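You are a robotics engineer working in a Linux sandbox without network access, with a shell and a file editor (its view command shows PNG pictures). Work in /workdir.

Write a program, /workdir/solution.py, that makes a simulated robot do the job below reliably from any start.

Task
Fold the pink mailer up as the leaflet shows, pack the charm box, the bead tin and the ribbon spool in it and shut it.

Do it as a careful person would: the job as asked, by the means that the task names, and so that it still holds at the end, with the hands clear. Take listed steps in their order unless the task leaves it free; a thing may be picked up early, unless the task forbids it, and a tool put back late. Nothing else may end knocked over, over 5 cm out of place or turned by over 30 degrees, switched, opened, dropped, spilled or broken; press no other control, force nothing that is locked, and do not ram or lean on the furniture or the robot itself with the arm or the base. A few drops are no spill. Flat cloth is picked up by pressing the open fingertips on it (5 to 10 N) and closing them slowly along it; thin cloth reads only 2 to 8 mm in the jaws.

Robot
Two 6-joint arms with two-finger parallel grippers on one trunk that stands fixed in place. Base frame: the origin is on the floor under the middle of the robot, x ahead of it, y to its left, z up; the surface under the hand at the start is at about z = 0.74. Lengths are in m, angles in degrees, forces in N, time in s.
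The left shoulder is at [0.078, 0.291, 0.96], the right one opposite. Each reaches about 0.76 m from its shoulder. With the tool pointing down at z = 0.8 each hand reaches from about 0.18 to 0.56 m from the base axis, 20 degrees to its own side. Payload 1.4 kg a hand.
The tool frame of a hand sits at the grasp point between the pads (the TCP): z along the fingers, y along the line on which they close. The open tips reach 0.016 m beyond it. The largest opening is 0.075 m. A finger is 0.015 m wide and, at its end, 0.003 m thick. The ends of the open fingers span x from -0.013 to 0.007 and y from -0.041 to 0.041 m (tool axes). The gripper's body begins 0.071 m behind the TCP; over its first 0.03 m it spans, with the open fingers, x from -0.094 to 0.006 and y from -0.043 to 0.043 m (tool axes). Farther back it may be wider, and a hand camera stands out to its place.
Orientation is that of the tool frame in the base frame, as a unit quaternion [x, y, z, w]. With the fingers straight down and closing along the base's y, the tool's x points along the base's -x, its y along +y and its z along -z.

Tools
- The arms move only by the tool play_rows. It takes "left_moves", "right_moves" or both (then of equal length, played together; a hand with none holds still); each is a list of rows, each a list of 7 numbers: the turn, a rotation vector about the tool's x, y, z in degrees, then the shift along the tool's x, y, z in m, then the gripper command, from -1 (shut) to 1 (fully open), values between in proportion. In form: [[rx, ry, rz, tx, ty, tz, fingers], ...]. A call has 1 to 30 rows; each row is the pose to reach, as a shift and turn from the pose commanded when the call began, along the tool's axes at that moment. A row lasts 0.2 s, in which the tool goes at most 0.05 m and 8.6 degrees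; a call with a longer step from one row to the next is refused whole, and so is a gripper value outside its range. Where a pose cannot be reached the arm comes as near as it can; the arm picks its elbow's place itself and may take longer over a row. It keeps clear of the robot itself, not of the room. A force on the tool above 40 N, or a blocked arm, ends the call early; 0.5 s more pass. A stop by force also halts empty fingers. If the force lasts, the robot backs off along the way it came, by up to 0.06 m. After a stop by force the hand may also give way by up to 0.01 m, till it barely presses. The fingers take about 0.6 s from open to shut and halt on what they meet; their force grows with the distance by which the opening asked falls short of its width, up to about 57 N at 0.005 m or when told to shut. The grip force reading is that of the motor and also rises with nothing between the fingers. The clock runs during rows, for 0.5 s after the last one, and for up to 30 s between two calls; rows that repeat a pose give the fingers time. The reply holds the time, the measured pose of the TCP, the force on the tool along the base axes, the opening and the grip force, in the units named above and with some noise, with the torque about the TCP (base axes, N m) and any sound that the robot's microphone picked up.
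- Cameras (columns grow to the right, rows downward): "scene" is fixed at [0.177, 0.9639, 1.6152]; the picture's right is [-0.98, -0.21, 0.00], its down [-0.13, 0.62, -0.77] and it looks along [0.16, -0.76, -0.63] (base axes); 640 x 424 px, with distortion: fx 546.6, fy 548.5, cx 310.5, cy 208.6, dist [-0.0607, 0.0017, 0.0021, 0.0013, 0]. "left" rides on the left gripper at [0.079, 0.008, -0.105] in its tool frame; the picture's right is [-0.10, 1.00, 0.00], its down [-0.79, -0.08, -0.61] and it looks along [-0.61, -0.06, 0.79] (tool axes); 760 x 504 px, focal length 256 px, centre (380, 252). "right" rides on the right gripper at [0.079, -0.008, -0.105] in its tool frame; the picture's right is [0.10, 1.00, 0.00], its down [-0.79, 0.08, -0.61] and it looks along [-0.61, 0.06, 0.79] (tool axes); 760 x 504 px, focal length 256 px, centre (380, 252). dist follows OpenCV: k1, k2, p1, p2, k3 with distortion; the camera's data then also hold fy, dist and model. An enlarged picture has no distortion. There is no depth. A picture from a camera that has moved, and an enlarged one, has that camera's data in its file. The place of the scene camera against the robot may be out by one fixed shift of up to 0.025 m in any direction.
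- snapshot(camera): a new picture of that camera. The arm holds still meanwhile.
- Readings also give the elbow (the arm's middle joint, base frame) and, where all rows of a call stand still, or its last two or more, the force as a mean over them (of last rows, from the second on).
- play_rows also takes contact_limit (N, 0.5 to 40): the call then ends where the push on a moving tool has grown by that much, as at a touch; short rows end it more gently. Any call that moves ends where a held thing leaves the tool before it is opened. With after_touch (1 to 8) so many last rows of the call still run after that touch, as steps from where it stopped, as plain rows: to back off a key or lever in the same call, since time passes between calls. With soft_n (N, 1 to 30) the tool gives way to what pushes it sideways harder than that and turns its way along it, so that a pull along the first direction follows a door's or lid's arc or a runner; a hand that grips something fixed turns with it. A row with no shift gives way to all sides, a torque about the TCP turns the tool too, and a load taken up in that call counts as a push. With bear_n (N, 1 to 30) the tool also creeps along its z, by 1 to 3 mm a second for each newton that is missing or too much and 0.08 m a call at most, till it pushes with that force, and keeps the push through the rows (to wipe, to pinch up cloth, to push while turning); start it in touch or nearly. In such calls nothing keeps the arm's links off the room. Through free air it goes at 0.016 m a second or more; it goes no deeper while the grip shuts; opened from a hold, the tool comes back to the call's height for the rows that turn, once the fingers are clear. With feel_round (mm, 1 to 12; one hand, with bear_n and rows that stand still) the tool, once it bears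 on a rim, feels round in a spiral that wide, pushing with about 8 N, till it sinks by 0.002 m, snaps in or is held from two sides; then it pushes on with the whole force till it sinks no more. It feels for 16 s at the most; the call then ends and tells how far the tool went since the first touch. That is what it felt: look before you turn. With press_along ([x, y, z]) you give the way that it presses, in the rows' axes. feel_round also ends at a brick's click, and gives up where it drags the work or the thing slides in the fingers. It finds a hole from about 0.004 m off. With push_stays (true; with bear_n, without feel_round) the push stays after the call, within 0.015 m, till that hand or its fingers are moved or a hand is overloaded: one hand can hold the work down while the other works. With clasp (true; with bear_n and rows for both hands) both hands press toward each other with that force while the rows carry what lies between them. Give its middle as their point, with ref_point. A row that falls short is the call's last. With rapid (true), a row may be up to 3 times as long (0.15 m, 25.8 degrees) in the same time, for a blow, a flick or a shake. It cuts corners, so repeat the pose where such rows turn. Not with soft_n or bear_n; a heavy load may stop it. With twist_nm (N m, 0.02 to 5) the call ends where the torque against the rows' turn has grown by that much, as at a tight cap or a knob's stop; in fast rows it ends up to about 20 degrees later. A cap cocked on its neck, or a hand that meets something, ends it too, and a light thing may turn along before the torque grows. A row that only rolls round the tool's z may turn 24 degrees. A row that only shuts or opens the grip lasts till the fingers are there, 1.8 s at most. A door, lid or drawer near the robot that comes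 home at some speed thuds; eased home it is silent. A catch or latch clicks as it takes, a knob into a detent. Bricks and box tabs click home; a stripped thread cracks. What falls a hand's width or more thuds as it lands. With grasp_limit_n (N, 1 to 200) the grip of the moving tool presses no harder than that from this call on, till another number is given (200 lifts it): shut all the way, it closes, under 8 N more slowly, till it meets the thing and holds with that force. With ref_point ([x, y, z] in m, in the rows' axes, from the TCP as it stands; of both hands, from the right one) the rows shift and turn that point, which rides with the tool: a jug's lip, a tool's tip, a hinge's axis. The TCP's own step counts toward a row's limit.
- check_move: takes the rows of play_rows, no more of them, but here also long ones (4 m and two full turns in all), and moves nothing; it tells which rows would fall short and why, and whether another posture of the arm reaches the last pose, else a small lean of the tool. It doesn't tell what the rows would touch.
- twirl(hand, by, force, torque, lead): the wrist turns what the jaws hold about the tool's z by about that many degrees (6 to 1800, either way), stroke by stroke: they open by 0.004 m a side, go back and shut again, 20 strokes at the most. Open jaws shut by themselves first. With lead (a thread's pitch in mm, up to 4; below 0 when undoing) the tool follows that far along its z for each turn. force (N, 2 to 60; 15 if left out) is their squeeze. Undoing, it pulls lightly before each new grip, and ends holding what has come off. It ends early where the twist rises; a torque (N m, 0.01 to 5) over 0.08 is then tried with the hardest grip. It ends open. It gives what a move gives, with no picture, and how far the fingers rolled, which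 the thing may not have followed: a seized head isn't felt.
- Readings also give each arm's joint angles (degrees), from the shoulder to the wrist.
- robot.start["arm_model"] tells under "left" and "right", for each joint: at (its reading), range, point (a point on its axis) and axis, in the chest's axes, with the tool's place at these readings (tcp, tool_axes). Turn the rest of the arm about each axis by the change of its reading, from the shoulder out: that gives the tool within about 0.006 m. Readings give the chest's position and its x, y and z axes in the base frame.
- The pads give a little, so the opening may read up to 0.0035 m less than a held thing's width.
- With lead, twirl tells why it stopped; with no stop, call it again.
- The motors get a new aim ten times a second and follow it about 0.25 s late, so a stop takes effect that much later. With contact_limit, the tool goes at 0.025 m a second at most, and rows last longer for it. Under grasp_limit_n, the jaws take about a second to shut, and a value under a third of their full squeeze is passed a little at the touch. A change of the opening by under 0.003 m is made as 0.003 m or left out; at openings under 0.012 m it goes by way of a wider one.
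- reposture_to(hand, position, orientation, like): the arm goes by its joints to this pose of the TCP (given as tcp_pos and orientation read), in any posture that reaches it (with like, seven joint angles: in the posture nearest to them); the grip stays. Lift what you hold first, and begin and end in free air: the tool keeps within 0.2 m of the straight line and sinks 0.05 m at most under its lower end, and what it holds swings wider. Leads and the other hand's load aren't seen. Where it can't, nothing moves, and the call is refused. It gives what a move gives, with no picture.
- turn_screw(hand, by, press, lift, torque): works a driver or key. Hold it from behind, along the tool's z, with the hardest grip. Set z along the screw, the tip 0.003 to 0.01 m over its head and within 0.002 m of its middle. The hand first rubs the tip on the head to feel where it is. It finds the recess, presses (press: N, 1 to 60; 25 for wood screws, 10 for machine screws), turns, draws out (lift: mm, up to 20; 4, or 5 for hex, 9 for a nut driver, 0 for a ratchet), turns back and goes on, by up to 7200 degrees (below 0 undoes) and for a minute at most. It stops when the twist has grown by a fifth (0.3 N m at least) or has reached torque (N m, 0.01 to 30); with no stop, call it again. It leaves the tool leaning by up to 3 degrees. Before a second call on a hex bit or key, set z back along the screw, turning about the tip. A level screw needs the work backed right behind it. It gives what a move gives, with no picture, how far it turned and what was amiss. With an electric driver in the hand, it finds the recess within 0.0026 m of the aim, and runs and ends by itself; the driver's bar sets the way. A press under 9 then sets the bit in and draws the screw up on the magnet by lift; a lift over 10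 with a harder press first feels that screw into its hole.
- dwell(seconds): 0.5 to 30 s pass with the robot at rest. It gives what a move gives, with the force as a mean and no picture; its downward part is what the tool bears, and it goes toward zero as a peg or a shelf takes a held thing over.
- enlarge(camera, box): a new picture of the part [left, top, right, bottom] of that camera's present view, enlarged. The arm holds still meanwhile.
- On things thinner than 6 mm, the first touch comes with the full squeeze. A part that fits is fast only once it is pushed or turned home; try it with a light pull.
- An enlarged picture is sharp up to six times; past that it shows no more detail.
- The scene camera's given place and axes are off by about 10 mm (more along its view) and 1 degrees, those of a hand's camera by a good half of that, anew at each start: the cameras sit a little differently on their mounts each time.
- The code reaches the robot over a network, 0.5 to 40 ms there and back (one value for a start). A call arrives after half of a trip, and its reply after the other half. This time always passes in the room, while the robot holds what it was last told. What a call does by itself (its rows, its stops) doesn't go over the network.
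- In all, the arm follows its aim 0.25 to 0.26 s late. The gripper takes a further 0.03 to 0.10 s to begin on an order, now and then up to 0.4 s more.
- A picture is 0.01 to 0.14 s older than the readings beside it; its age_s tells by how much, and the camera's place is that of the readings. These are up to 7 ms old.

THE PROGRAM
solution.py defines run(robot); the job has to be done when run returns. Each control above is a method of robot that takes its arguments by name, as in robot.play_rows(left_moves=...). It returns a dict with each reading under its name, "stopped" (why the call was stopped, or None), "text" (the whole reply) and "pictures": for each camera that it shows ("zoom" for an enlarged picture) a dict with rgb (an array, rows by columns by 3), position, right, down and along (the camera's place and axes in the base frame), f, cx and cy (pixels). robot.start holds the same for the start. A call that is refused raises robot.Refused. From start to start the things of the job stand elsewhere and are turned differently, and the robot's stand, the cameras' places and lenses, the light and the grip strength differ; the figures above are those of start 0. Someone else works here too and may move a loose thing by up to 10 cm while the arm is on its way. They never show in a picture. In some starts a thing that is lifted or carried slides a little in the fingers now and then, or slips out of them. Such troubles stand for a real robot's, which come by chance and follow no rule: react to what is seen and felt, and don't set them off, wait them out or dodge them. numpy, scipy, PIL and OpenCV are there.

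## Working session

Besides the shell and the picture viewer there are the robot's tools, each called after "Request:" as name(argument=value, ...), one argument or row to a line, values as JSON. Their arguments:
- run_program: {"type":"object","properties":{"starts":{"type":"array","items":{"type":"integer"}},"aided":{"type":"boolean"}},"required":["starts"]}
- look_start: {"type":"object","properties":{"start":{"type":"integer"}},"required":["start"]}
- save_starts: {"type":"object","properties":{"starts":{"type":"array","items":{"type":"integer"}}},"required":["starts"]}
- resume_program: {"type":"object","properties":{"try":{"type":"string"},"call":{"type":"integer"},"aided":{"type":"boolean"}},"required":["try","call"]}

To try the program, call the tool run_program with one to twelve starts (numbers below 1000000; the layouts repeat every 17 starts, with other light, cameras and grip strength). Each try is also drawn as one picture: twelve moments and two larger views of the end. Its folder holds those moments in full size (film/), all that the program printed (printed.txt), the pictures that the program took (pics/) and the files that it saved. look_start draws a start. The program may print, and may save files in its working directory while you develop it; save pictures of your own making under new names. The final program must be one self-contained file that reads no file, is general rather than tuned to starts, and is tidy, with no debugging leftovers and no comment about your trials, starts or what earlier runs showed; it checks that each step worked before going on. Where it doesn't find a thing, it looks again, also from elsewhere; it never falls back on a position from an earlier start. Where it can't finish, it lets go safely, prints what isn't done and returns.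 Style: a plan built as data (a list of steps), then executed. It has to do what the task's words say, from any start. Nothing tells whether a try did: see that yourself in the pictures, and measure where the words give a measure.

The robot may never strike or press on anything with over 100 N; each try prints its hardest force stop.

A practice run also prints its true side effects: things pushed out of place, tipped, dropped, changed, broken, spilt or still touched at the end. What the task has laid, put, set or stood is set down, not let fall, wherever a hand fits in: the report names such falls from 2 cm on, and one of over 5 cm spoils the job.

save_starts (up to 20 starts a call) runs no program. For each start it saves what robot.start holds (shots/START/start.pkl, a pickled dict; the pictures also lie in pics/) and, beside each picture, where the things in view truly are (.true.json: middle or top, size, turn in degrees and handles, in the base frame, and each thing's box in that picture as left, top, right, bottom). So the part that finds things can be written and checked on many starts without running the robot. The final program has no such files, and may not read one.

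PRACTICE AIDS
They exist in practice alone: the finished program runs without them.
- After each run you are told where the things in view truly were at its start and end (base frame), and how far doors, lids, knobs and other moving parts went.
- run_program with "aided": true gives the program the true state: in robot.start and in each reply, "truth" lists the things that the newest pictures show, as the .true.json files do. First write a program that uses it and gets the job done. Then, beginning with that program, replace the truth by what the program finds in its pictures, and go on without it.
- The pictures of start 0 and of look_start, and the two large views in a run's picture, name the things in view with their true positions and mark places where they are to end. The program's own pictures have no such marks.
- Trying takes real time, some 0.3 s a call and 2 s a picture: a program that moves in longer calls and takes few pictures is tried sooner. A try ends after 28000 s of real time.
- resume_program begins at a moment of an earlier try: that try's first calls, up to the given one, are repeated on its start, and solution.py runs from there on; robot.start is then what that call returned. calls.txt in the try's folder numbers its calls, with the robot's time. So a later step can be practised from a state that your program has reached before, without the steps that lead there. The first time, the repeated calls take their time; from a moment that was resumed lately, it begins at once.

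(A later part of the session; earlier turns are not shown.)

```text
truly, at the end (base frame, m): pink mailer middle [0.47, -0.088, 0.741], turned -100.0 degrees; charm box middle [0.459, -0.132, 0.751], turned 172.0 degrees; pink mailer right wall top middle [0.454, -0.176, 0.805], turned to 80.6 degrees (shut 90.0, open 0.0); pink mailer left wall top middle [0.486, 0.001, 0.804], turned to 94.0 degrees (shut 90.0, open 0.0); pink mailer right lid wing middle [0.456, -0.169, 0.779], turned to 89.0 degrees (shut 90.0, open 0.0); pink mailer right outer wall middle [0.453, -0.18, 0.773], turned to 89.6 degrees (shut 90.0, open 0.0); pink mailer left front ear middle [0.454, 0.007, 0.772], turned to 89.5 degrees (shut 90.0, open 0.0); pink mailer left lid wing middle [0.485, -0.007, 0.779], turned to 89.0 degrees (shut 90.0, open 0.0); pink mailer right inner wall middle [0.454, -0.173, 0.775], turned to 98.6 degrees (shut 90.0, open 0.0); pink mailer left outer wall middle [0.487, 0.004, 0.773], turned to 89.6 degrees (shut 90.0, open 0.0); pink mailer left inner wall middle [0.486, -0.003, 0.773], turned to 85.4 degrees (shut 90.0, open 0.0); pink mailer right front ear middle [0.421, -0.17, 0.772], turned to 89.5 degrees (shut 90.0, open 0.0); pink mailer lid middle [0.47, -0.088, 0.802], turned to 91.1 degrees (shut 90.0, open 0.0); order tray middle [0.464, 0.154, 0.744], turned -102.0 degrees; pink mailer front wall middle [0.412, -0.077, 0.773], turned to 89.2 degrees (shut 90.0, open 0.0); pink mailer tuck flap middle [0.414, -0.078, 0.772], turned to 88.5 degrees (shut 90.0, open 0.0)
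truly, parts that move: pink mailer left inner wall turns from 90 (shut) to 0 (open) degrees: 0 at the start, 0 to 110.6 on the way, 85.4 at the end; pink mailer left front ear turns from 90 (shut) to 0 (open) degrees: -0 at the start, -24.1 to 172 on the way, 89.5 at the end; pink mailer left wall top turns from 90 (shut) to 0 (open) degrees: 0 at the start, 0 to 98.8 on the way, 94 at the end; pink mailer front wall turns from 90 (shut) to 0 (open) degrees: 0 at the start, -0.4 to 146.7 on the way, 89.2 at the end; pink mailer left outer wall turns from 90 (shut) to 0 (open) degrees: -0 at the start, -0 to 90.7 on the way, 89.6 at the end; pink mailer left back ear turns from 90 (shut) to 0 (open) degrees: 0 at the start, -26.7 to 169 on the way, 89.5 at the end; pink mailer right front ear turns from 90 (shut) to 0 (open) degrees: -0 at the start, -24.1 to 172 on the way, 89.5 at the end; pink mailer left lid wing turns from 90 (shut) to 0 (open) degrees: 0 at the start, -3.7 to 92.9 on the way, 89 at the end
The mailer is folded, packed and shut.

start 148: the program ran to its end; ended at 869 s after 929 calls; force stops 0; side effects: none; picture: runs/105_start148/film.png
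truly, at the start (base frame, m): pink mailer middle [0.434, -0.154, 0.741], turned -120.0 degrees; charm box middle [0.369, 0.165, 0.752], turned -85.0 degrees; pink mailer inside top [0.438, -0.156, 0.743], turned -120.0 degrees; bead tin middle [0.459, 0.166, 0.752], turned -99.0 degrees; ribbon spool middle [0.549, 0.167, 0.752], turned -74.0 degrees; order tray middle [0.459, 0.166, 0.744], turned -89.0 degrees; pink mailer front wall middle [0.356, -0.109, 0.741], turned to 0.0 degrees (shut 90.0, open 0.0); pink mailer right front ear middle [0.299, -0.211, 0.741], turned to -0.0 degrees (shut 90.0, open 0.0); pink mailer right outer wall middle [0.372, -0.263, 0.741], turned to -0.0 degrees (shut 90.0, open 0.0); pink mailer left front ear middle [0.415, -0.009, 0.741], turned to -0.0 degrees (shut 90.0, open 0.0); pink mailer right wall top middle [0.355, -0.293, 0.741], turned to 0.0 degrees (shut 90.0, open 0.0); pink mailer right inner wall middle [0.338, -0.323, 0.741], turned to 0.0 degrees (shut 90.0, open 0.0); pink mailer left outer wall middle [0.497, -0.046, 0.741], turned to -0.0 degrees (shut 90.0, open 0.0); pink mailer left inner wall middle [0.531, 0.014, 0.741], turned to 0.0 degrees (shut 90.0, open 0.0); pink mailer back wall middle [0.513, -0.199, 0.741], turned to -0.0 degrees (shut 90.0, open 0.0); pink mailer left wall top middle [0.514, -0.015, 0.741], turned to 0.0 degrees (shut 90.0, open 0.0)
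truly, at the end (base frame, m): pink mailer middle [0.457, -0.103, 0.741], turned -109.0 degrees; charm box middle [0.438, -0.15, 0.751], turned 162.0 degrees; pink mailer left wall top middle [0.485, -0.018, 0.804], turned to 94.8 degrees (shut 90.0, open 0.0); pink mailer right wall top middle [0.428, -0.189, 0.805], turned to 82.0 degrees (shut 90.0, open 0.0); pink mailer left front ear middle [0.454, -0.008, 0.772], turned to 89.6 degrees (shut 90.0, open 0.0); pink mailer left lid wing middle [0.484, -0.025, 0.779], turned to 88.1 degrees (shut 90.0, open 0.0); pink mailer left outer wall middle [0.487, -0.015, 0.773], turned to 89.6 degrees (shut 90.0, open 0.0); pink mailer left inner wall middle [0.484, -0.021, 0.773], turned to 85.4 degrees (shut 90.0, open 0.0); pink mailer right lid wing middle [0.431, -0.182, 0.779], turned to 89.0 degrees (shut 90.0, open 0.0); pink mailer right outer wall middle [0.427, -0.192, 0.773], turned to 89.6 degrees (shut 90.0, open 0.0); pink mailer right inner wall middle [0.429, -0.185, 0.774], turned to 97.3 degrees (shut 90.0, open 0.0); pink mailer lid middle [0.457, -0.104, 0.802], turned to 91.1 degrees (shut 90.0, open 0.0); pink mailer front wall middle [0.4, -0.085, 0.773], turned to 89.2 degrees (shut 90.0, open 0.0); pink mailer tuck flap middle [0.403, -0.086, 0.772], turned to 88.5 degrees (shut 90.0, open 0.0); order tray middle [0.459, 0.166, 0.744], turned -89.0 degrees; pink mailer back wall middle [0.512, -0.122, 0.773], turned to 91.2 degrees (shut 90.0, open 0.0)
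truly, parts that move: pink mailer front wall turns from 90 (shut) to 0 (open) degrees: 0 at the start, -1.3 to 146.5 on the way, 89.2 at the end; pink mailer right front ear turns from 90 (shut) to 0 (open) degrees: -0 at the start, -23.8 to 172 on the way, 89.5 at the end; pink mailer right outer wall turns from 90 (shut) to 0 (open) degrees: -0 at the start, -0 to 90.7 on the way, 89.6 at the end; pink mailer left front ear turns from 90 (shut) to 0 (open) degrees: -0 at the start, -23.8 to 172 on the way, 89.6 at the end; pink mailer right wall top turns from 90 (shut) to 0 (open) degrees: 0 at the start, 0 to 98.7 on the way, 82 at the end; pink mailer right inner wall turns from 90 (shut) to 0 (open) degrees: 0 at the start, 0 to 109.9 on the way, 97.3 at the end; pink mailer left outer wall turns from 90 (shut) to 0 (open) degrees: -0 at the start, -0 to 90.7 on the way, 89.6 at the end; pink mailer left inner wall turns from 90 (shut) to 0 (open) degrees: 0 at the start, 0 to 100.8 on the way, 85.4 at the end
The mailer is folded, packed and shut.

start 149: the program ran to its end; ended at 845 s after 919 calls; force stops 0; side effects: none; picture: runs/105_start149/film.png
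truly, at the start (base frame, m): pink mailer middle [0.325, -0.124, 0.741], turned -105.0 degrees; charm box middle [0.247, 0.194, 0.752], turned -85.0 degrees; pink mailer inside top [0.329, -0.125, 0.743], turned -105.0 degrees; bead tin middle [0.337, 0.195, 0.752], turned -99.0 degrees; ribbon spool middle [0.427, 0.196, 0.752], turned -74.0 degrees; pink mailer front wall middle [0.238, -0.1, 0.741], turned to 0.0 degrees (shut 90.0, open 0.0); pink mailer left front ear middle [0.27, 0.012, 0.741], turned to -0.0 degrees (shut 90.0, open 0.0); pink mailer left outer wall middle [0.358, -0.003, 0.741], turned to -0.0 degrees (shut 90.0, open 0.0); order tray middle [0.337, 0.195, 0.744], turned -89.0 degrees; pink mailer left wall top middle [0.367, 0.031, 0.741], turned to 0.0 degrees (shut 90.0, open 0.0); pink mailer right front ear middle [0.209, -0.212, 0.741], turned to -0.0 degrees (shut 90.0, open 0.0); pink mailer left inner wall middle [0.377, 0.064, 0.741], turned to 0.0 degrees (shut 90.0, open 0.0); pink mailer back wall middle [0.413, -0.148, 0.741], turned to -0.0 degrees (shut 90.0, open 0.0); pink mailer left back ear middle [0.442, -0.035, 0.741], turned to 0.0 degrees (shut 90.0, open 0.0); pink mailer right outer wall middle [0.292, -0.244, 0.741], turned to -0.0 degrees (shut 90.0, open 0.0); pink mailer right wall top middle [0.283, -0.278, 0.741], turned to 0.0 degrees (shut 90.0, open 0.0)
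truly, at the end (base frame, m): pink mailer middle [0.474, -0.093, 0.741], turned -105.0 degrees; ribbon spool middle [0.459, -0.141, 0.751], turned -177.0 degrees; pink mailer right wall top middle [0.45, -0.18, 0.805], turned to 84.4 degrees (shut 90.0, open 0.0); pink mailer left wall top middle [0.498, -0.006, 0.804], turned to 93.9 degrees (shut 90.0, open 0.0); pink mailer right lid wing middle [0.453, -0.173, 0.779], turned to 89.0 degrees (shut 90.0, open 0.0); pink mailer right outer wall middle [0.449, -0.183, 0.773], turned to 89.6 degrees (shut 90.0, open 0.0); pink mailer left front ear middle [0.466, 0.003, 0.772], turned to 89.5 degrees (shut 90.0, open 0.0); pink mailer left lid wing middle [0.497, -0.014, 0.779], turned to 89.0 degrees (shut 90.0, open 0.0); pink mailer right inner wall middle [0.451, -0.176, 0.774], turned to 94.9 degrees (shut 90.0, open 0.0); pink mailer left outer wall middle [0.499, -0.003, 0.773], turned to 89.6 degrees (shut 90.0, open 0.0); pink mailer left inner wall middle [0.497, -0.01, 0.773], turned to 85.4 degrees (shut 90.0, open 0.0); pink mailer right front ear middle [0.418, -0.171, 0.772], turned to 89.5 degrees (shut 90.0, open 0.0); pink mailer lid middle [0.474, -0.093, 0.802], turned to 91.1 degrees (shut 90.0, open 0.0); pink mailer front wall middle [0.417, -0.077, 0.773], turned to 89.2 degrees (shut 90.0, open 0.0); pink mailer tuck flap middle [0.42, -0.078, 0.772], turned to 88.5 degrees (shut 90.0, open 0.0); pink mailer back wall middle [0.53, -0.109, 0.773], turned to 91.2 degrees (shut 90.0, open 0.0)
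truly, parts that move: pink mailer front wall turns from 90 (shut) to 0 (open) degrees: 0 at the start, -0.1 to 146.7 on the way, 89.2 at the end; pink mailer left front ear turns from 90 (shut) to 0 (open) degrees: -0 at the start, -24.1 to 172 on the way, 89.5 at the end; pink mailer left outer wall turns from 90 (shut) to 0 (open) degrees: -0 at the start, -0 to 90.7 on the way, 89.6 at the end; pink mailer left wall top turns from 90 (shut) to 0 (open) degrees: 0 at the start, -0.1 to 98.9 on the way, 93.9 at the end; pink mailer right front ear turns from 90 (shut) to 0 (open) degrees: -0 at the start, -24.1 to 172 on the way, 89.5 at the end; pink mailer left inner wall turns from 90 (shut) to 0 (open) degrees: 0 at the start, 0 to 101.1 on the way, 85.4 at the end; pink mailer back wall turns from 90 (shut) to 0 (open) degrees: -0 at the start, -0 to 145.2 on the way, 91.2 at the end; pink mailer left back ear turns from 90 (shut) to 0 (open) degrees: 0 at the start, -20.7 to 168.8 on the way, 89.5 at the end
The mailer is folded, packed and shut.

start 150: the program ran to its end; ended at 875 s after 944 calls; force stops 0; side effects: none; picture: runs/105_start150/film.png
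truly, at the start (base frame, m): pink mailer middle [0.275, -0.115, 0.741], turned -127.0 degrees; charm box middle [0.271, 0.158, 0.752], turned -84.0 degrees; pink mailer inside top [0.279, -0.118, 0.743], turned -127.0 degrees; bead tin middle [0.361, 0.162, 0.752], turned -98.0 degrees; ribbon spool middle [0.45, 0.165, 0.752], turned -73.0 degrees; order tray middle [0.361, 0.162, 0.744], turned -88.0 degrees; pink mailer back wall middle [0.348, -0.169, 0.741], turned to -0.0 degrees (shut 90.0, open 0.0); pink mailer left outer wall middle [0.35, -0.015, 0.741], turned to -0.0 degrees (shut 90.0, open 0.0); pink mailer left back ear middle [0.416, -0.075, 0.741], turned to 0.0 degrees (shut 90.0, open 0.0); pink mailer front wall middle [0.203, -0.061, 0.741], turned to 0.0 degrees (shut 90.0, open 0.0); pink mailer right outer wall middle [0.201, -0.216, 0.741], turned to -0.0 degrees (shut 90.0, open 0.0); pink mailer right back ear middle [0.278, -0.262, 0.741], turned to 0.0 degrees (shut 90.0, open 0.0); pink mailer left wall top middle [0.371, 0.013, 0.741], turned to 0.0 degrees (shut 90.0, open 0.0); pink mailer lid middle [0.42, -0.222, 0.741], turned to -0.0 degrees (shut 90.0, open 0.0); pink mailer left front ear middle [0.273, 0.031, 0.741], turned to -0.0 degrees (shut 90.0, open 0.0); pink mailer left lid wing middle [0.483, -0.138, 0.741], turned to 0.0 degrees (shut 90.0, open 0.0)
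truly, at the end (base frame, m): pink mailer middle [0.47, -0.09, 0.742], turned -101.0 degrees; ribbon spool middle [0.46, -0.135, 0.751], turned -170.0 degrees; pink mailer left wall top middle [0.488, -0.001, 0.804], turned to 94.8 degrees (shut 90.0, open 0.0); pink mailer right wall top middle [0.452, -0.178, 0.805], turned to 82.3 degrees (shut 90.0, open 0.0); pink mailer left lid wing middle [0.487, -0.009, 0.779], turned to 88.1 degrees (shut 90.0, open 0.0); pink mailer left front ear middle [0.455, 0.005, 0.772], turned to 89.5 degrees (shut 90.0, open 0.0); pink mailer left outer wall middle [0.488, 0.002, 0.773], turned to 89.6 degrees (shut 90.0, open 0.0); pink mailer right lid wing middle [0.454, -0.17, 0.779], turned to 89.0 degrees (shut 90.0, open 0.0); pink mailer left inner wall middle [0.487, -0.004, 0.773], turned to 85.4 degrees (shut 90.0, open 0.0); pink mailer right outer wall middle [0.451, -0.181, 0.773], turned to 89.6 degrees (shut 90.0, open 0.0); pink mailer right inner wall middle [0.453, -0.174, 0.774], turned to 97.0 degrees (shut 90.0, open 0.0); pink mailer right front ear middle [0.42, -0.171, 0.772], turned to 89.5 degrees (shut 90.0, open 0.0); pink mailer lid middle [0.47, -0.09, 0.802], turned to 91.1 degrees (shut 90.0, open 0.0); pink mailer front wall middle [0.412, -0.078, 0.773], turned to 89.2 degrees (shut 90.0, open 0.0); pink mailer tuck flap middle [0.415, -0.078, 0.772], turned to 88.5 degrees (shut 90.0, open 0.0); order tray middle [0.361, 0.162, 0.744], turned -88.0 degrees
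truly, parts that move: pink mailer back wall turns from 90 (shut) to 0 (open) degrees: -0 at the start, -0 to 145.1 on the way, 91.2 at the end; pink mailer left outer wall turns from 90 (shut) to 0 (open) degrees: -0 at the start, -0 to 90.7 on the way, 89.6 at the end; pink mailer left back ear turns from 90 (shut) to 0 (open) degrees: 0 at the start, -20.5 to 171.4 on the way, 89.5 at the end; pink mailer front wall turns from 90 (shut) to 0 (open) degrees: 0 at the start, -0.6 to 146.6 on the way, 89.2 at the end; pink mailer right outer wall turns from 90 (shut) to 0 (open) degrees: -0 at the start, -0 to 90.7 on the way, 89.6 at the end; pink mailer right back ear turns from 90 (shut) to 0 (open) degrees: 0 at the start, -20.5 to 172 on the way, 89.5 at the end; pink mailer left wall top turns from 90 (shut) to 0 (open) degrees: 0 at the start, 0 to 99.1 on the way, 94.8 at the end; pink mailer lid turns from 90 (shut) to 0 (open) degrees: -0 at the start, -44.1 to 91.1 on the way, 91.1 at the end
The mailer is folded, packed and shut.

start 151: the program ran to its end; ended at 924 s after 952 calls; force stops 0; side effects: none; picture: runs/105_start151/film.png
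truly, at the start (base frame, m): pink mailer middle [0.35, -0.231, 0.741], turned -85.0 degrees; charm box middle [0.353, 0.071, 0.752], turned -70.0 degrees; pink mailer inside top [0.354, -0.231, 0.743], turned -85.0 degrees; bead tin middle [0.44, 0.096, 0.752], turned -84.0 degrees; ribbon spool middle [0.526, 0.121, 0.752], turned -59.0 degrees; pink mailer front wall middle [0.26, -0.24, 0.741], turned to 0.0 degrees (shut 90.0, open 0.0); pink mailer back wall middle [0.44, -0.223, 0.741], turned to -0.0 degrees (shut 90.0, open 0.0); pink mailer left outer wall middle [0.339, -0.107, 0.741], turned to -0.0 degrees (shut 90.0, open 0.0); pink mailer left front ear middle [0.251, -0.124, 0.741], turned to -0.0 degrees (shut 90.0, open 0.0); pink mailer right outer wall middle [0.361, -0.356, 0.741], turned to -0.0 degrees (shut 90.0, open 0.0); pink mailer right front ear middle [0.272, -0.355, 0.741], turned to -0.0 degrees (shut 90.0, open 0.0); pink mailer left back ear middle [0.428, -0.108, 0.741], turned to 0.0 degrees (shut 90.0, open 0.0); pink mailer left wall top middle [0.335, -0.072, 0.741], turned to 0.0 degrees (shut 90.0, open 0.0); pink mailer right back ear middle [0.449, -0.339, 0.741], turned to 0.0 degrees (shut 90.0, open 0.0); pink mailer right wall top middle [0.365, -0.391, 0.741], turned to 0.0 degrees (shut 90.0, open 0.0); pink mailer left inner wall middle [0.332, -0.038, 0.741], turned to 0.0 degrees (shut 90.0, open 0.0)
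truly, at the end (base frame, m): pink mailer middle [0.468, -0.094, 0.741], turned -108.0 degrees; pink mailer left wall top middle [0.495, -0.008, 0.804], turned to 94.3 degrees (shut 90.0, open 0.0); pink mailer right wall top middle [0.441, -0.18, 0.805], turned to 81.2 degrees (shut 90.0, open 0.0); pink mailer left front ear middle [0.464, 0.002, 0.772], turned to 89.5 degrees (shut 90.0, open 0.0); pink mailer left lid wing middle [0.494, -0.015, 0.779], turned to 89.0 degrees (shut 90.0, open 0.0); pink mailer left outer wall middle [0.496, -0.004, 0.773], turned to 89.6 degrees (shut 90.0, open 0.0); pink mailer left inner wall middle [0.494, -0.011, 0.773], turned to 85.1 degrees (shut 90.0, open 0.0); pink mailer lid middle [0.468, -0.094, 0.802], turned to 91.1 degrees (shut 90.0, open 0.0); pink mailer right lid wing middle [0.444, -0.172, 0.779], turned to 89.0 degrees (shut 90.0, open 0.0); pink mailer right outer wall middle [0.44, -0.183, 0.773], turned to 89.6 degrees (shut 90.0, open 0.0); pink mailer right inner wall middle [0.442, -0.176, 0.775], turned to 98.1 degrees (shut 90.0, open 0.0); order tray middle [0.439, 0.097, 0.744], turned -74.0 degrees; pink mailer front wall middle [0.412, -0.076, 0.773], turned to 89.2 degrees (shut 90.0, open 0.0); pink mailer tuck flap middle [0.414, -0.077, 0.772], turned to 88.5 degrees (shut 90.0, open 0.0); pink mailer back wall middle [0.524, -0.111, 0.773], turned to 91.2 degrees (shut 90.0, open 0.0)
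truly, parts that move: pink mailer front wall turns from 90 (shut) to 0 (open) degrees: 0 at the start, -0.1 to 146.1 on the way, 89.2 at the end; pink mailer back wall turns from 90 (shut) to 0 (open) degrees: -0 at the start, -0 to 142.7 on the way, 91.2 at the end; pink mailer left outer wall turns from 90 (shut) to 0 (open) degrees: -0 at the start, -0 to 90.6 on the way, 89.6 at the end; pink mailer left front ear turns from 90 (shut) to 0 (open) degrees: -0 at the start, -22.7 to 166.7 on the way, 89.5 at the end; pink mailer right outer wall turns from 90 (shut) to 0 (open) degrees: -0 at the start, -0 to 91 on the way, 89.6 at the end; pink mailer right front ear turns from 90 (shut) to 0 (open) degrees: -0 at the start, -22.7 to 172 on the way, 89.5 at the end; pink mailer left back ear turns from 90 (shut) to 0 (open) degrees: 0 at the start, -13.9 to 168.4 on the way, 89.5 at the end; pink mailer left wall top turns from 90 (shut) to 0 (open) degrees: 0 at the start, 0 to 99.1 on the way, 94.3 at the end
The mailer is folded, packed and shut.

start 152: the program ran to its end; ended at 858 s after 922 calls; force stops 0; side effects: none; picture: runs/105_start152/film.png
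truly, at the start (base frame, m): pink mailer middle [0.284, -0.196, 0.741], turned -107.0 degrees; charm box middle [0.266, 0.149, 0.752], turned -83.0 degrees; pink mailer inside top [0.288, -0.197, 0.743], turned -107.0 degrees; bead tin middle [0.355, 0.154, 0.752], turned -97.0 degrees; ribbon spool middle [0.445, 0.158, 0.752], turned -72.0 degrees; order tray middle [0.355, 0.154, 0.744], turned -87.0 degrees; pink mailer back wall middle [0.371, -0.223, 0.741], turned to -0.0 degrees (shut 90.0, open 0.0); pink mailer left back ear middle [0.404, -0.111, 0.741], turned to 0.0 degrees (shut 90.0, open 0.0); pink mailer left outer wall middle [0.321, -0.077, 0.741], turned to -0.0 degrees (shut 90.0, open 0.0); pink mailer lid middle [0.456, -0.248, 0.741], turned to -0.0 degrees (shut 90.0, open 0.0); pink mailer left wall top middle [0.331, -0.043, 0.741], turned to 0.0 degrees (shut 90.0, open 0.0); pink mailer left lid wing middle [0.487, -0.148, 0.741], turned to 0.0 degrees (shut 90.0, open 0.0); pink mailer front wall middle [0.198, -0.17, 0.741], turned to 0.0 degrees (shut 90.0, open 0.0); pink mailer right back ear middle [0.336, -0.333, 0.741], turned to 0.0 degrees (shut 90.0, open 0.0); pink mailer left inner wall middle [0.341, -0.01, 0.741], turned to 0.0 degrees (shut 90.0, open 0.0); pink mailer left front ear middle [0.233, -0.059, 0.741], turned to -0.0 degrees (shut 90.0, open 0.0)
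truly, at the end (base frame, m): pink mailer middle [0.463, -0.086, 0.741], turned -101.0 degrees; pink mailer left wall top middle [0.48, 0.003, 0.804], turned to 94.2 degrees (shut 90.0, open 0.0); pink mailer right wall top middle [0.446, -0.175, 0.805], turned to 82.4 degrees (shut 90.0, open 0.0); pink mailer left lid wing middle [0.479, -0.005, 0.779], turned to 89.0 degrees (shut 90.0, open 0.0); pink mailer left front ear middle [0.448, 0.009, 0.772], turned to 89.5 degrees (shut 90.0, open 0.0); pink mailer left outer wall middle [0.481, 0.006, 0.773], turned to 89.6 degrees (shut 90.0, open 0.0); pink mailer left inner wall middle [0.479, -0.001, 0.773], turned to 85.2 degrees (shut 90.0, open 0.0); pink mailer right lid wing middle [0.448, -0.167, 0.779], turned to 89.0 degrees (shut 90.0, open 0.0); pink mailer right outer wall middle [0.445, -0.178, 0.773], turned to 89.6 degrees (shut 90.0, open 0.0); pink mailer right inner wall middle [0.446, -0.171, 0.774], turned to 96.9 degrees (shut 90.0, open 0.0); pink mailer lid middle [0.463, -0.086, 0.802], turned to 91.1 degrees (shut 90.0, open 0.0); pink mailer right front ear middle [0.413, -0.168, 0.772], turned to 89.5 degrees (shut 90.0, open 0.0); pink mailer front wall middle [0.405, -0.075, 0.773], turned to 89.2 degrees (shut 90.0, open 0.0); pink mailer tuck flap middle [0.407, -0.075, 0.772], turned to 88.5 degrees (shut 90.0, open 0.0); order tray middle [0.355, 0.154, 0.744], turned -87.0 degrees; pink mailer back wall middle [0.52, -0.097, 0.773], turned to 91.2 degrees (shut 90.0, open 0.0)
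truly, parts that move: pink mailer back wall turns from 90 (shut) to 0 (open) degrees: -0 at the start, -0 to 145.3 on the way, 91.2 at the end; pink mailer left back ear turns from 90 (shut) to 0 (open) degrees: 0 at the start, -20.8 to 171.6 on the way, 89.5 at the end; pink mailer left outer wall turns from 90 (shut) to 0 (open) degrees: -0 at the start, -0 to 90.7 on the way, 89.6 at the end; pink mailer lid turns from 90 (shut) to 0 (open) degrees: -0 at the start, -43.8 to 91.1 on the way, 91.1 at the end; pink mailer left wall top turns from 90 (shut) to 0 (open) degrees: 0 at the start, 0 to 99.1 on the way, 94.2 at the end; pink mailer left lid wing turns from 90 (shut) to 0 (open) degrees: 0 at the start, -2.3 to 93.9 on the way, 89 at the end; pink mailer front wall turns from 90 (shut) to 0 (open) degrees: 0 at the start, -0.8 to 146.4 on the way, 89.2 at the end; pink mailer right back ear turns from 90 (shut) to 0 (open) degrees: 0 at the start, -20.8 to 170.2 on the way, 89.5 at the end
The mailer is folded, packed and shut.

start 153: the program ran to its end; ended at 851 s after 931 calls; force stops 0; side effects: none; picture: runs/105_start153/film.png
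truly, at the start (base frame, m): pink mailer middle [0.296, -0.156, 0.741], turned -98.0 degrees; charm box middle [0.282, 0.217, 0.752], turned -81.0 degrees; pink mailer inside top [0.3, -0.157, 0.743], turned -98.0 degrees; bead tin middle [0.372, 0.225, 0.752], turned -95.0 degrees; ribbon spool middle [0.461, 0.233, 0.752], turned -70.0 degrees; pink mailer left outer wall middle [0.313, -0.033, 0.741], turned to -0.0 degrees (shut 90.0, open 0.0); pink mailer left front ear middle [0.223, -0.03, 0.741], turned to -0.0 degrees (shut 90.0, open 0.0); pink mailer left wall top middle [0.317, 0.002, 0.741], turned to 0.0 degrees (shut 90.0, open 0.0); pink mailer front wall middle [0.207, -0.145, 0.741], turned to 0.0 degrees (shut 90.0, open 0.0); pink mailer left inner wall middle [0.322, 0.036, 0.741], turned to 0.0 degrees (shut 90.0, open 0.0); pink mailer left back ear middle [0.4, -0.053, 0.741], turned to 0.0 degrees (shut 90.0, open 0.0); pink mailer back wall middle [0.386, -0.168, 0.741], turned to -0.0 degrees (shut 90.0, open 0.0); pink mailer right front ear middle [0.192, -0.26, 0.741], turned to -0.0 degrees (shut 90.0, open 0.0); pink mailer right outer wall middle [0.28, -0.28, 0.741], turned to -0.0 degrees (shut 90.0, open 0.0); pink mailer left lid wing middle [0.489, -0.076, 0.741], turned to 0.0 degrees (shut 90.0, open 0.0); pink mailer lid middle [0.474, -0.18, 0.741], turned to -0.0 degrees (shut 90.0, open 0.0)
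truly, at the end (base frame, m): pink mailer middle [0.485, -0.086, 0.741], turned -100.0 degrees; pink mailer left wall top middle [0.501, 0.003, 0.804], turned to 93.9 degrees (shut 90.0, open 0.0); pink mailer right wall top middle [0.468, -0.175, 0.805], turned to 84.9 degrees (shut 90.0, open 0.0); pink mailer left lid wing middle [0.5, -0.005, 0.779], turned to 89.0 degrees (shut 90.0, open 0.0); pink mailer left front ear middle [0.468, 0.009, 0.772], turned to 89.5 degrees (shut 90.0, open 0.0); pink mailer left outer wall middle [0.501, 0.006, 0.773], turned to 89.6 degrees (shut 90.0, open 0.0); pink mailer left inner wall middle [0.5, -0.001, 0.773], turned to 85.5 degrees (shut 90.0, open 0.0); pink mailer right lid wing middle [0.47, -0.167, 0.779], turned to 89.0 degrees (shut 90.0, open 0.0); pink mailer right outer wall middle [0.468, -0.178, 0.773], turned to 89.6 degrees (shut 90.0, open 0.0); pink mailer right inner wall middle [0.469, -0.171, 0.774], turned to 94.5 degrees (shut 90.0, open 0.0); pink mailer right front ear middle [0.436, -0.169, 0.772], turned to 89.5 degrees (shut 90.0, open 0.0); pink mailer lid middle [0.485, -0.086, 0.802], turned to 91.1 degrees (shut 90.0, open 0.0); pink mailer front wall middle [0.426, -0.075, 0.773], turned to 89.2 degrees (shut 90.0, open 0.0); pink mailer tuck flap middle [0.429, -0.076, 0.772], turned to 88.5 degrees (shut 90.0, open 0.0); pink mailer back wall middle [0.542, -0.096, 0.773], turned to 91.2 degrees (shut 90.0, open 0.0); order tray middle [0.372, 0.225, 0.744], turned -85.0 degrees
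truly, parts that move: pink mailer left outer wall turns from 90 (shut) to 0 (open) degrees: -0 at the start, -0 to 90.7 on the way, 89.6 at the end; pink mailer left front ear turns from 90 (shut) to 0 (open) degrees: -0 at the start, -23.5 to 172 on the way, 89.5 at the end; pink mailer left wall top turns from 90 (shut) to 0 (open) degrees: 0 at the start, 0 to 99 on the way, 93.9 at the end; pink mailer front wall turns from 90 (shut) to 0 (open) degrees: 0 at the start, -0.6 to 146.5 on the way, 89.2 at the end; pink mailer left inner wall turns from 90 (shut) to 0 (open) degrees: 0 at the start, 0 to 108.3 on the way, 85.5 at the end; pink mailer left back ear turns from 90 (shut) to 0 (open) degrees: 0 at the start, -18.7 to 168.8 on the way, 89.5 at the end; pink mailer back wall turns from 90 (shut) to 0 (open) degrees: -0 at the start, -0 to 144.4 on the way, 91.2 at the end; pink mailer right front ear turns from 90 (shut) to 0 (open) degrees: -0 at the start, -23.5 to 172 on the way, 89.5 at the end
The mailer is folded, packed and shut.
```

```bash
cd /workdir; export OMP_NUM_THREADS=1; cmp solution.py old/solution_105.py && cmp solution.py runs/105_start142/solution.py && echo "solution.py is the version that was run"; for r in runs/105_*; do echo "## $r: $(tr '\n' '|' < $r/printed.txt | cut -c1-400)"; done; cat dev/fin.py; python3 dev/fin.py 105 -2; head -3 runs/105_start147/calls.txt | cut -c1-250
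```

```text
solution.py is the version that was run
## runs/105_start142: The mailer is folded, packed and shut.|
## runs/105_start143: The mailer is folded, packed and shut.|
## runs/105_start144: The mailer is folded, packed and shut.|
## runs/105_start145: The mailer is folded, packed and shut.|
## runs/105_start146: The mailer is folded, packed and shut.|
## runs/105_start147: The mailer is folded, packed and shut.|
## runs/105_start148: The mailer is folded, packed and shut.|
## runs/105_start149: The mailer is folded, packed and shut.|
## runs/105_start150: The mailer is folded, packed and shut.|
## runs/105_start151: The mailer is folded, packed and shut.|
## runs/105_start152: The mailer is folded, packed and shut.|
## runs/105_start153: The mailer is folded, packed and shut.|
"""last view into the open box and last close view of the shut one, for each start of a run"""
import sys,glob,os
from PIL import Image, ImageDraw
run=sys.argv[1]; D=sorted(glob.glob(f'/workdir/runs/{run}_*')); w,h=320,212
W=Image.new('RGB',(w*4,h*(-(-len(D)*2//4))))
for j,d in enumerate(D):
    P=sorted(glob.glob(d+'/pics/*.png'),key=lambda p:int(os.path.basename(p).split('_')[0]))
    a=[p for p in P if p.endswith('_left.png')]; z=[p for p in P if p.endswith('zoom.png')]
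    num=lambda p:int(os.path.basename(p).split('_')[0])
    k=int(sys.argv[2]) if len(sys.argv)>2 else -2
    for i,p in enumerate((a[k],z[-1])):
        im=Image.open(p).convert('RGB')
        if i==0: im=im.crop((190,0,570,252))
        im=im.resize((w,h),Image.LANCZOS); ImageDraw.Draw(im).text((3,3),d.split('_')[-1]+' '+os.path.basename(p),fill=(0,0,255)); n=2*j+i; W.paste(im,(n%4*w,n//4*h))
W.save('/tmp/a.png')
1 0.1 s check_move
2 4.5 s play_rows
3 4.5 s snapshot
```

View /tmp/a.png

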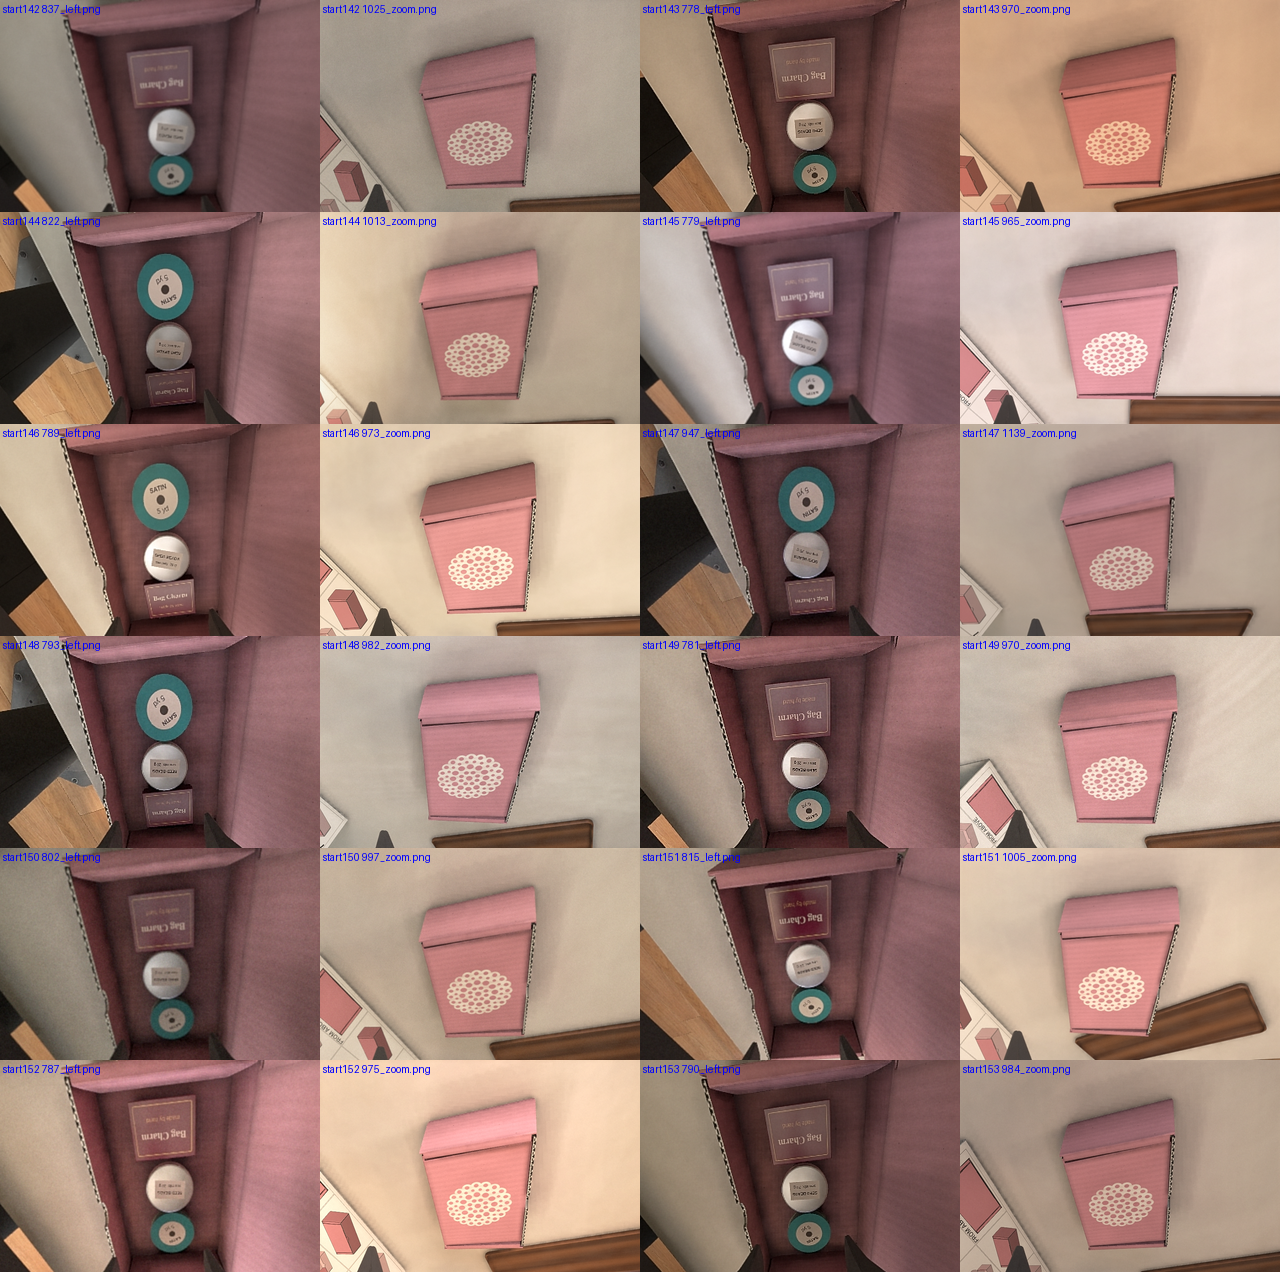

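```bash
cd /workdir && cmp solution.py old/solution_105.py && echo same && python -m py_compile solution.py && wc -l solution.py && ls runs | grep '^105' && ls runs/105_start147 && cat runs/105_start147/printed.txt | tail -20; for d in runs/105_start*; do echo $d $(wc -l < $d/calls.txt) $(tail -1 $d/calls.txt | cut -c1-80); done
```

```text
same
2089 solution.py
105_start142
105_start143
105_start144
105_start145
105_start146
105_start147
105_start148
105_start149
105_start150
105_start151
105_start152
105_start153
calls.txt
film
film.png
pics
printed.txt
solution.py
The mailer is folded, packed and shut.
runs/105_start142 972 972 888.0 s enlarge
runs/105_start143 917 917 873.5 s enlarge
runs/105_start144 960 960 885.5 s enlarge
runs/105_start145 913 913 838.5 s enlarge
runs/105_start146 921 921 838.1 s enlarge
runs/105_start147 1084 1084 974.0 s enlarge
runs/105_start148 929 929 868.6 s enlarge
runs/105_start149 919 919 845.3 s enlarge
runs/105_start150 944 944 874.7 s enlarge
runs/105_start151 952 952 924.1 s enlarge
runs/105_start152 922 922 858.0 s enlarge
runs/105_start153 931 931 850.8 s enlarge
```

```bash
cd /workdir && head -5 runs/105_start147/calls.txt | cut -c1-200; grep -n -i -E "open\(|pickle|truth|\.json|imwrite|\.save\(" solution.py | head; ls runs/105_start147/pics | wc -l; ls runs/105_start146/pics | wc -l
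```

```text
1 0.1 s check_move
2 4.5 s play_rows
3 4.5 s snapshot
4 4.5 s snapshot
5 4.6 s snapshot
270
256
```

```bash
cd /workdir && python - <<'E'
import itertools
def load(s):
    return [l.split() for l in open(f'runs/105_start{s}/calls.txt')]
def brief(s):
    L=load(s)
    out=[];
    for k,g in itertools.groupby(L,key=lambda l:l[3] if l[3] in('snapshot','enlarge','reposture_to','dwell') else 'mv'):
        g=list(g); out.append((g[0][0],g[0][1],k,len(g)))
    return out
for s in (146,147):
    print(s)
    print(' '.join(f"[{a}@{float(b):.0f} {k[:4]}x{n}]" for a,b,k,n in brief(s) if float(b)>480))
E
ls runs/105_start147/pics | tail -110 | tr '\n' ' '; grep -n "^def \|^class " solution.py | sed -n 1,200p | tr '\n' ' '
```

```text
146
[487@492 enlax2] [489@492 mvx2] [491@496 snapx1] [492@496 mvx8] [500@504 enlax1] [501@504 mvx70] [571@553 enlax2] [573@554 mvx2] [575@558 snapx1] [576@558 mvx18] [594@574 enlax2] [596@574 mvx4] [600@580 snapx1] [601@582 mvx2] [603@584 snapx1] [604@585 mvx6] [610@589 dwelx1] [611@589 mvx4] [615@596 snapx1] [616@596 mvx2] [618@599 snapx1] [619@599 mvx22] [641@611 snapx1] [642@612 mvx2] [644@614 enlax2] [646@615 mvx4] [650@621 snapx1] [651@622 mvx2] [653@624 snapx1] [654@624 mvx6] [660@629 dwelx1] [661@629 mvx4] [665@635 snapx1] [666@635 mvx2] [668@638 snapx1] [669@638 mvx20] [689@650 snapx1] [690@650 mvx2] [692@653 enlax2] [694@653 mvx4] [698@660 snapx1] [699@660 mvx2] [701@662 snapx1] [702@662 mvx8] [710@670 dwelx1] [711@670 mvx4] [715@676 snapx1] [716@677 mvx2] [718@679 snapx1] [719@679 mvx22] [741@690 snapx1] [742@691 mvx2] [744@694 enlax2] [746@694 mvx2] [748@698 snapx1] [749@698 mvx18] [767@711 enlax2] [769@712 mvx2] [771@716 snapx1] [772@716 mvx8] [780@723 enlax1] [781@723 mvx24] [805@742 enlax1] [806@742 mvx10] [816@763 dwelx1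] [817@763 mvx8] [825@770 enlax2] [827@772 mvx2] [829@777 snapx1] [830@777 mvx8] [838@784 enlax1] [839@784 mvx64] [903@823 enlax2] [905@824 mvx2] [907@828 snapx1] [908@828 mvx12] [920@838 enlax2]
147
[606@600 enlax2] [608@601 mvx2] [610@604 snapx1] [611@604 mvx8] [619@612 enlax1] [620@612 mvx92] [712@676 enlax2] [714@678 mvx2] [716@681 snapx1] [717@681 mvx18] [735@697 enlax2] [737@697 mvx4] [741@702 snapx1] [742@704 mvx2] [744@706 snapx1] [745@706 mvx8] [753@712 dwelx1] [754@712 mvx4] [758@718 snapx1] [759@718 mvx2] [761@720 snapx1] [762@721 mvx22] [784@733 snapx1] [785@734 mvx2] [787@736 enlax2] [789@737 mvx4] [793@742 snapx1] [794@742 mvx2] [796@745 snapx1] [797@745 mvx6] [803@751 dwelx1] [804@751 mvx4] [808@757 snapx1] [809@757 mvx2] [811@760 snapx1] [812@760 mvx22] [834@772 snapx1] [835@772 mvx2] [837@775 enlax2] [839@776 mvx4] [843@781 snapx1] [844@781 mvx2] [846@782 snapx1] [847@782 mvx2] [849@787 enlax2] [851@787 mvx4] [855@793 snapx1] [856@794 mvx2] [858@796 snapx1] [859@796 mvx8] [867@802 dwelx1] [868@802 mvx4] [872@808 snapx1] [873@808 mvx2] [875@810 snapx1] [876@810 mvx20] [896@822 snapx1] [897@822 mvx2] [899@825 enlax2] [901@825 mvx2] [903@829 snapx1] [904@829 mvx18] [922@843 enlax2] [924@843 mvx2] [926@847 snapx1] [927@847 mvx8] [935@855 enlax1] [936@855 mvx24] [960@875 enlax1] [961@876 mvx10] [971@896 dwelx1] [972@896 mvx8] [980@903 enlax2] [982@905 mvx2] [984@910 snapx1] [985@910 mvx8] [993@917 enlax1] [994@917 mvx72] [1066@959 enlax2] [1068@960 mvx2] [1070@964 snapx1] [1071@964 mvx12] [1083@974 enlax2]
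320_left.json 320_left.png 334_zoom.json 334_zoom.png 347_zoom.json 347_zoom.png 370_zoom.json 370_zoom.png 371_zoom.json 371_zoom.png 375_right.json 375_right.png 388_zoom.json 388_zoom.png 401_zoom.json 401_zoom.png 420_zoom.json 420_zoom.png 421_zoom.json 421_zoom.png 424_right.json 424_right.png 434_zoom.json 434_zoom.png 457_zoom.json 457_zoom.png 458_zoom.json 458_zoom.png 461_left.json 461_left.png 472_zoom.json 472_zoom.png 652_zoom.json 652_zoom.png 653_zoom.json 653_zoom.png 656_right.json 656_right.png 665_zoom.json 665_zoom.png 760_zoom.json 760_zoom.png 761_zoom.json 761_zoom.png 764_right.json 764_right.png 783_zoom.json 783_zoom.png 784_zoom.json 784_zoom.png 790_left.json 790_left.png 793_left.json 793_left.png 807_right.json 807_right.png 810_left.json 810_left.png 833_left.json 833_left.png 836_zoom.json 836_zoom.png 837_zoom.json 837_zoom.png 843_left.json 843_left.png 846_left.json 846_left.png 858_right.json 858_right.png 861_left.json 861_left.png 884_left.json 884_left.png 887_zoom.json 887_zoom.png 888_zoom.json 888_zoom.png 894_left.json 894_left.png 897_left.json 897_left.png 900_zoom.json 900_zoom.png 901_zoom.json 901_zoom.png 906_left.json 906_left.png 909_left.json 909_left.png 923_right.json 923_right.png 926_left.json 926_left.png 947_left.json 947_left.png 951_zoom.json 951_zoom.png 952_zoom.json 952_zoom.png 955_right.json 955_right.png 974_zoom.json 974_zoom.png 975_zoom.json 975_zoom.png 978_right.json 978_right.png 987_zoom.json 987_zoom.png 26:class Trouble(Exception): 32:def unit(v): 37:def sin(degrees): 41:def cos(degrees): 45:def blend(x, xs, rows): 50:def pose(R=None, p=(0, 0, 0)): 58:def inv(T): 62:def app(T, points): 66:def app_each(poses, point): 70:def rot(axis, degrees): 76:def about(point, axis, degrees): 81:def rotvec(R):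 85:def nudge(v): 90:def frame(z, x): 97:def between(A, B, t): 102:def apart(A, B): 107:def steps_apart(A, B, distance, angle): 112:def shifted(T, by): 116:def back(T, distance): 120:def bearing(v): 124:def on_table(x, y, yaw): 128:def heading(T): 132:def downward(p, yaw=0.0, pitch=0.0, roll=0.0): 153:class Arm: 267:class Rig: 410:def mirrored(half): 414:def make_panels(): 437:class Panel: 451:def ears(side, angle): 455:def side_wall(side): 460:def fold(angles): 472:class Picture: 526:def find_fingertips(pictures): 542:def edge_marks(corners, spacing=0.004): 555:def across_edges(picture, points, directions, outward, camera=None): 564:def profiles(image, pixels, normals, offsets): 570:def summit(rows): 578:def pink_ends(picture, pixels, normals, reach): 600:def match_outline(pictures, vote, outline, yaws): 616:def find_blank(pictures): 620:def fit_flat(picture, mailer): 646:def rim_in_view(camera, mailer): 654:def viewing_poses(arm, mailer, count, seed): 671:def calibrate(rig, side, mailer, count=14): 708:def centre_between(arms, mailer): 726:def hangs_from(name, crease): 733:class Shape: 785:class View: 850:def refine(views, shape, leeway, reaches): 871:def best_covering(views, shapes): 875:def settle(views, shape): 887:def track(pictures, M, angles, outcome, locked): 924:def in_place(picture, M, angles): 946:def rectangle(half_x, half_y): 950:def beyond_tray(points): 955:def find_tray(pictures): 964:def edge_field(image, least): 971:def item_pattern(item, yaw, cell): 984:def in_sight(picture, shape, T, steps): 991:def match_item(picture, shape, item, around, reach, cell, yaws): 1009:def find_item(picture, shape, name, around, reach): 1033:def grip(x, y, lean, flip): 1040:class Bench(Rig): 1300:class Folding(Bench): 1650:class Packing(Bench): 1846:def item_grip(lean): 1851:def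 hand_fits(lean, aside): 1867:class Shutting(Bench): 1998:class Job(Folding, Packing, Shutting): 2072:def due(job, step): 2077:def work_through(job, plan): 2088:def run(robot): 
```

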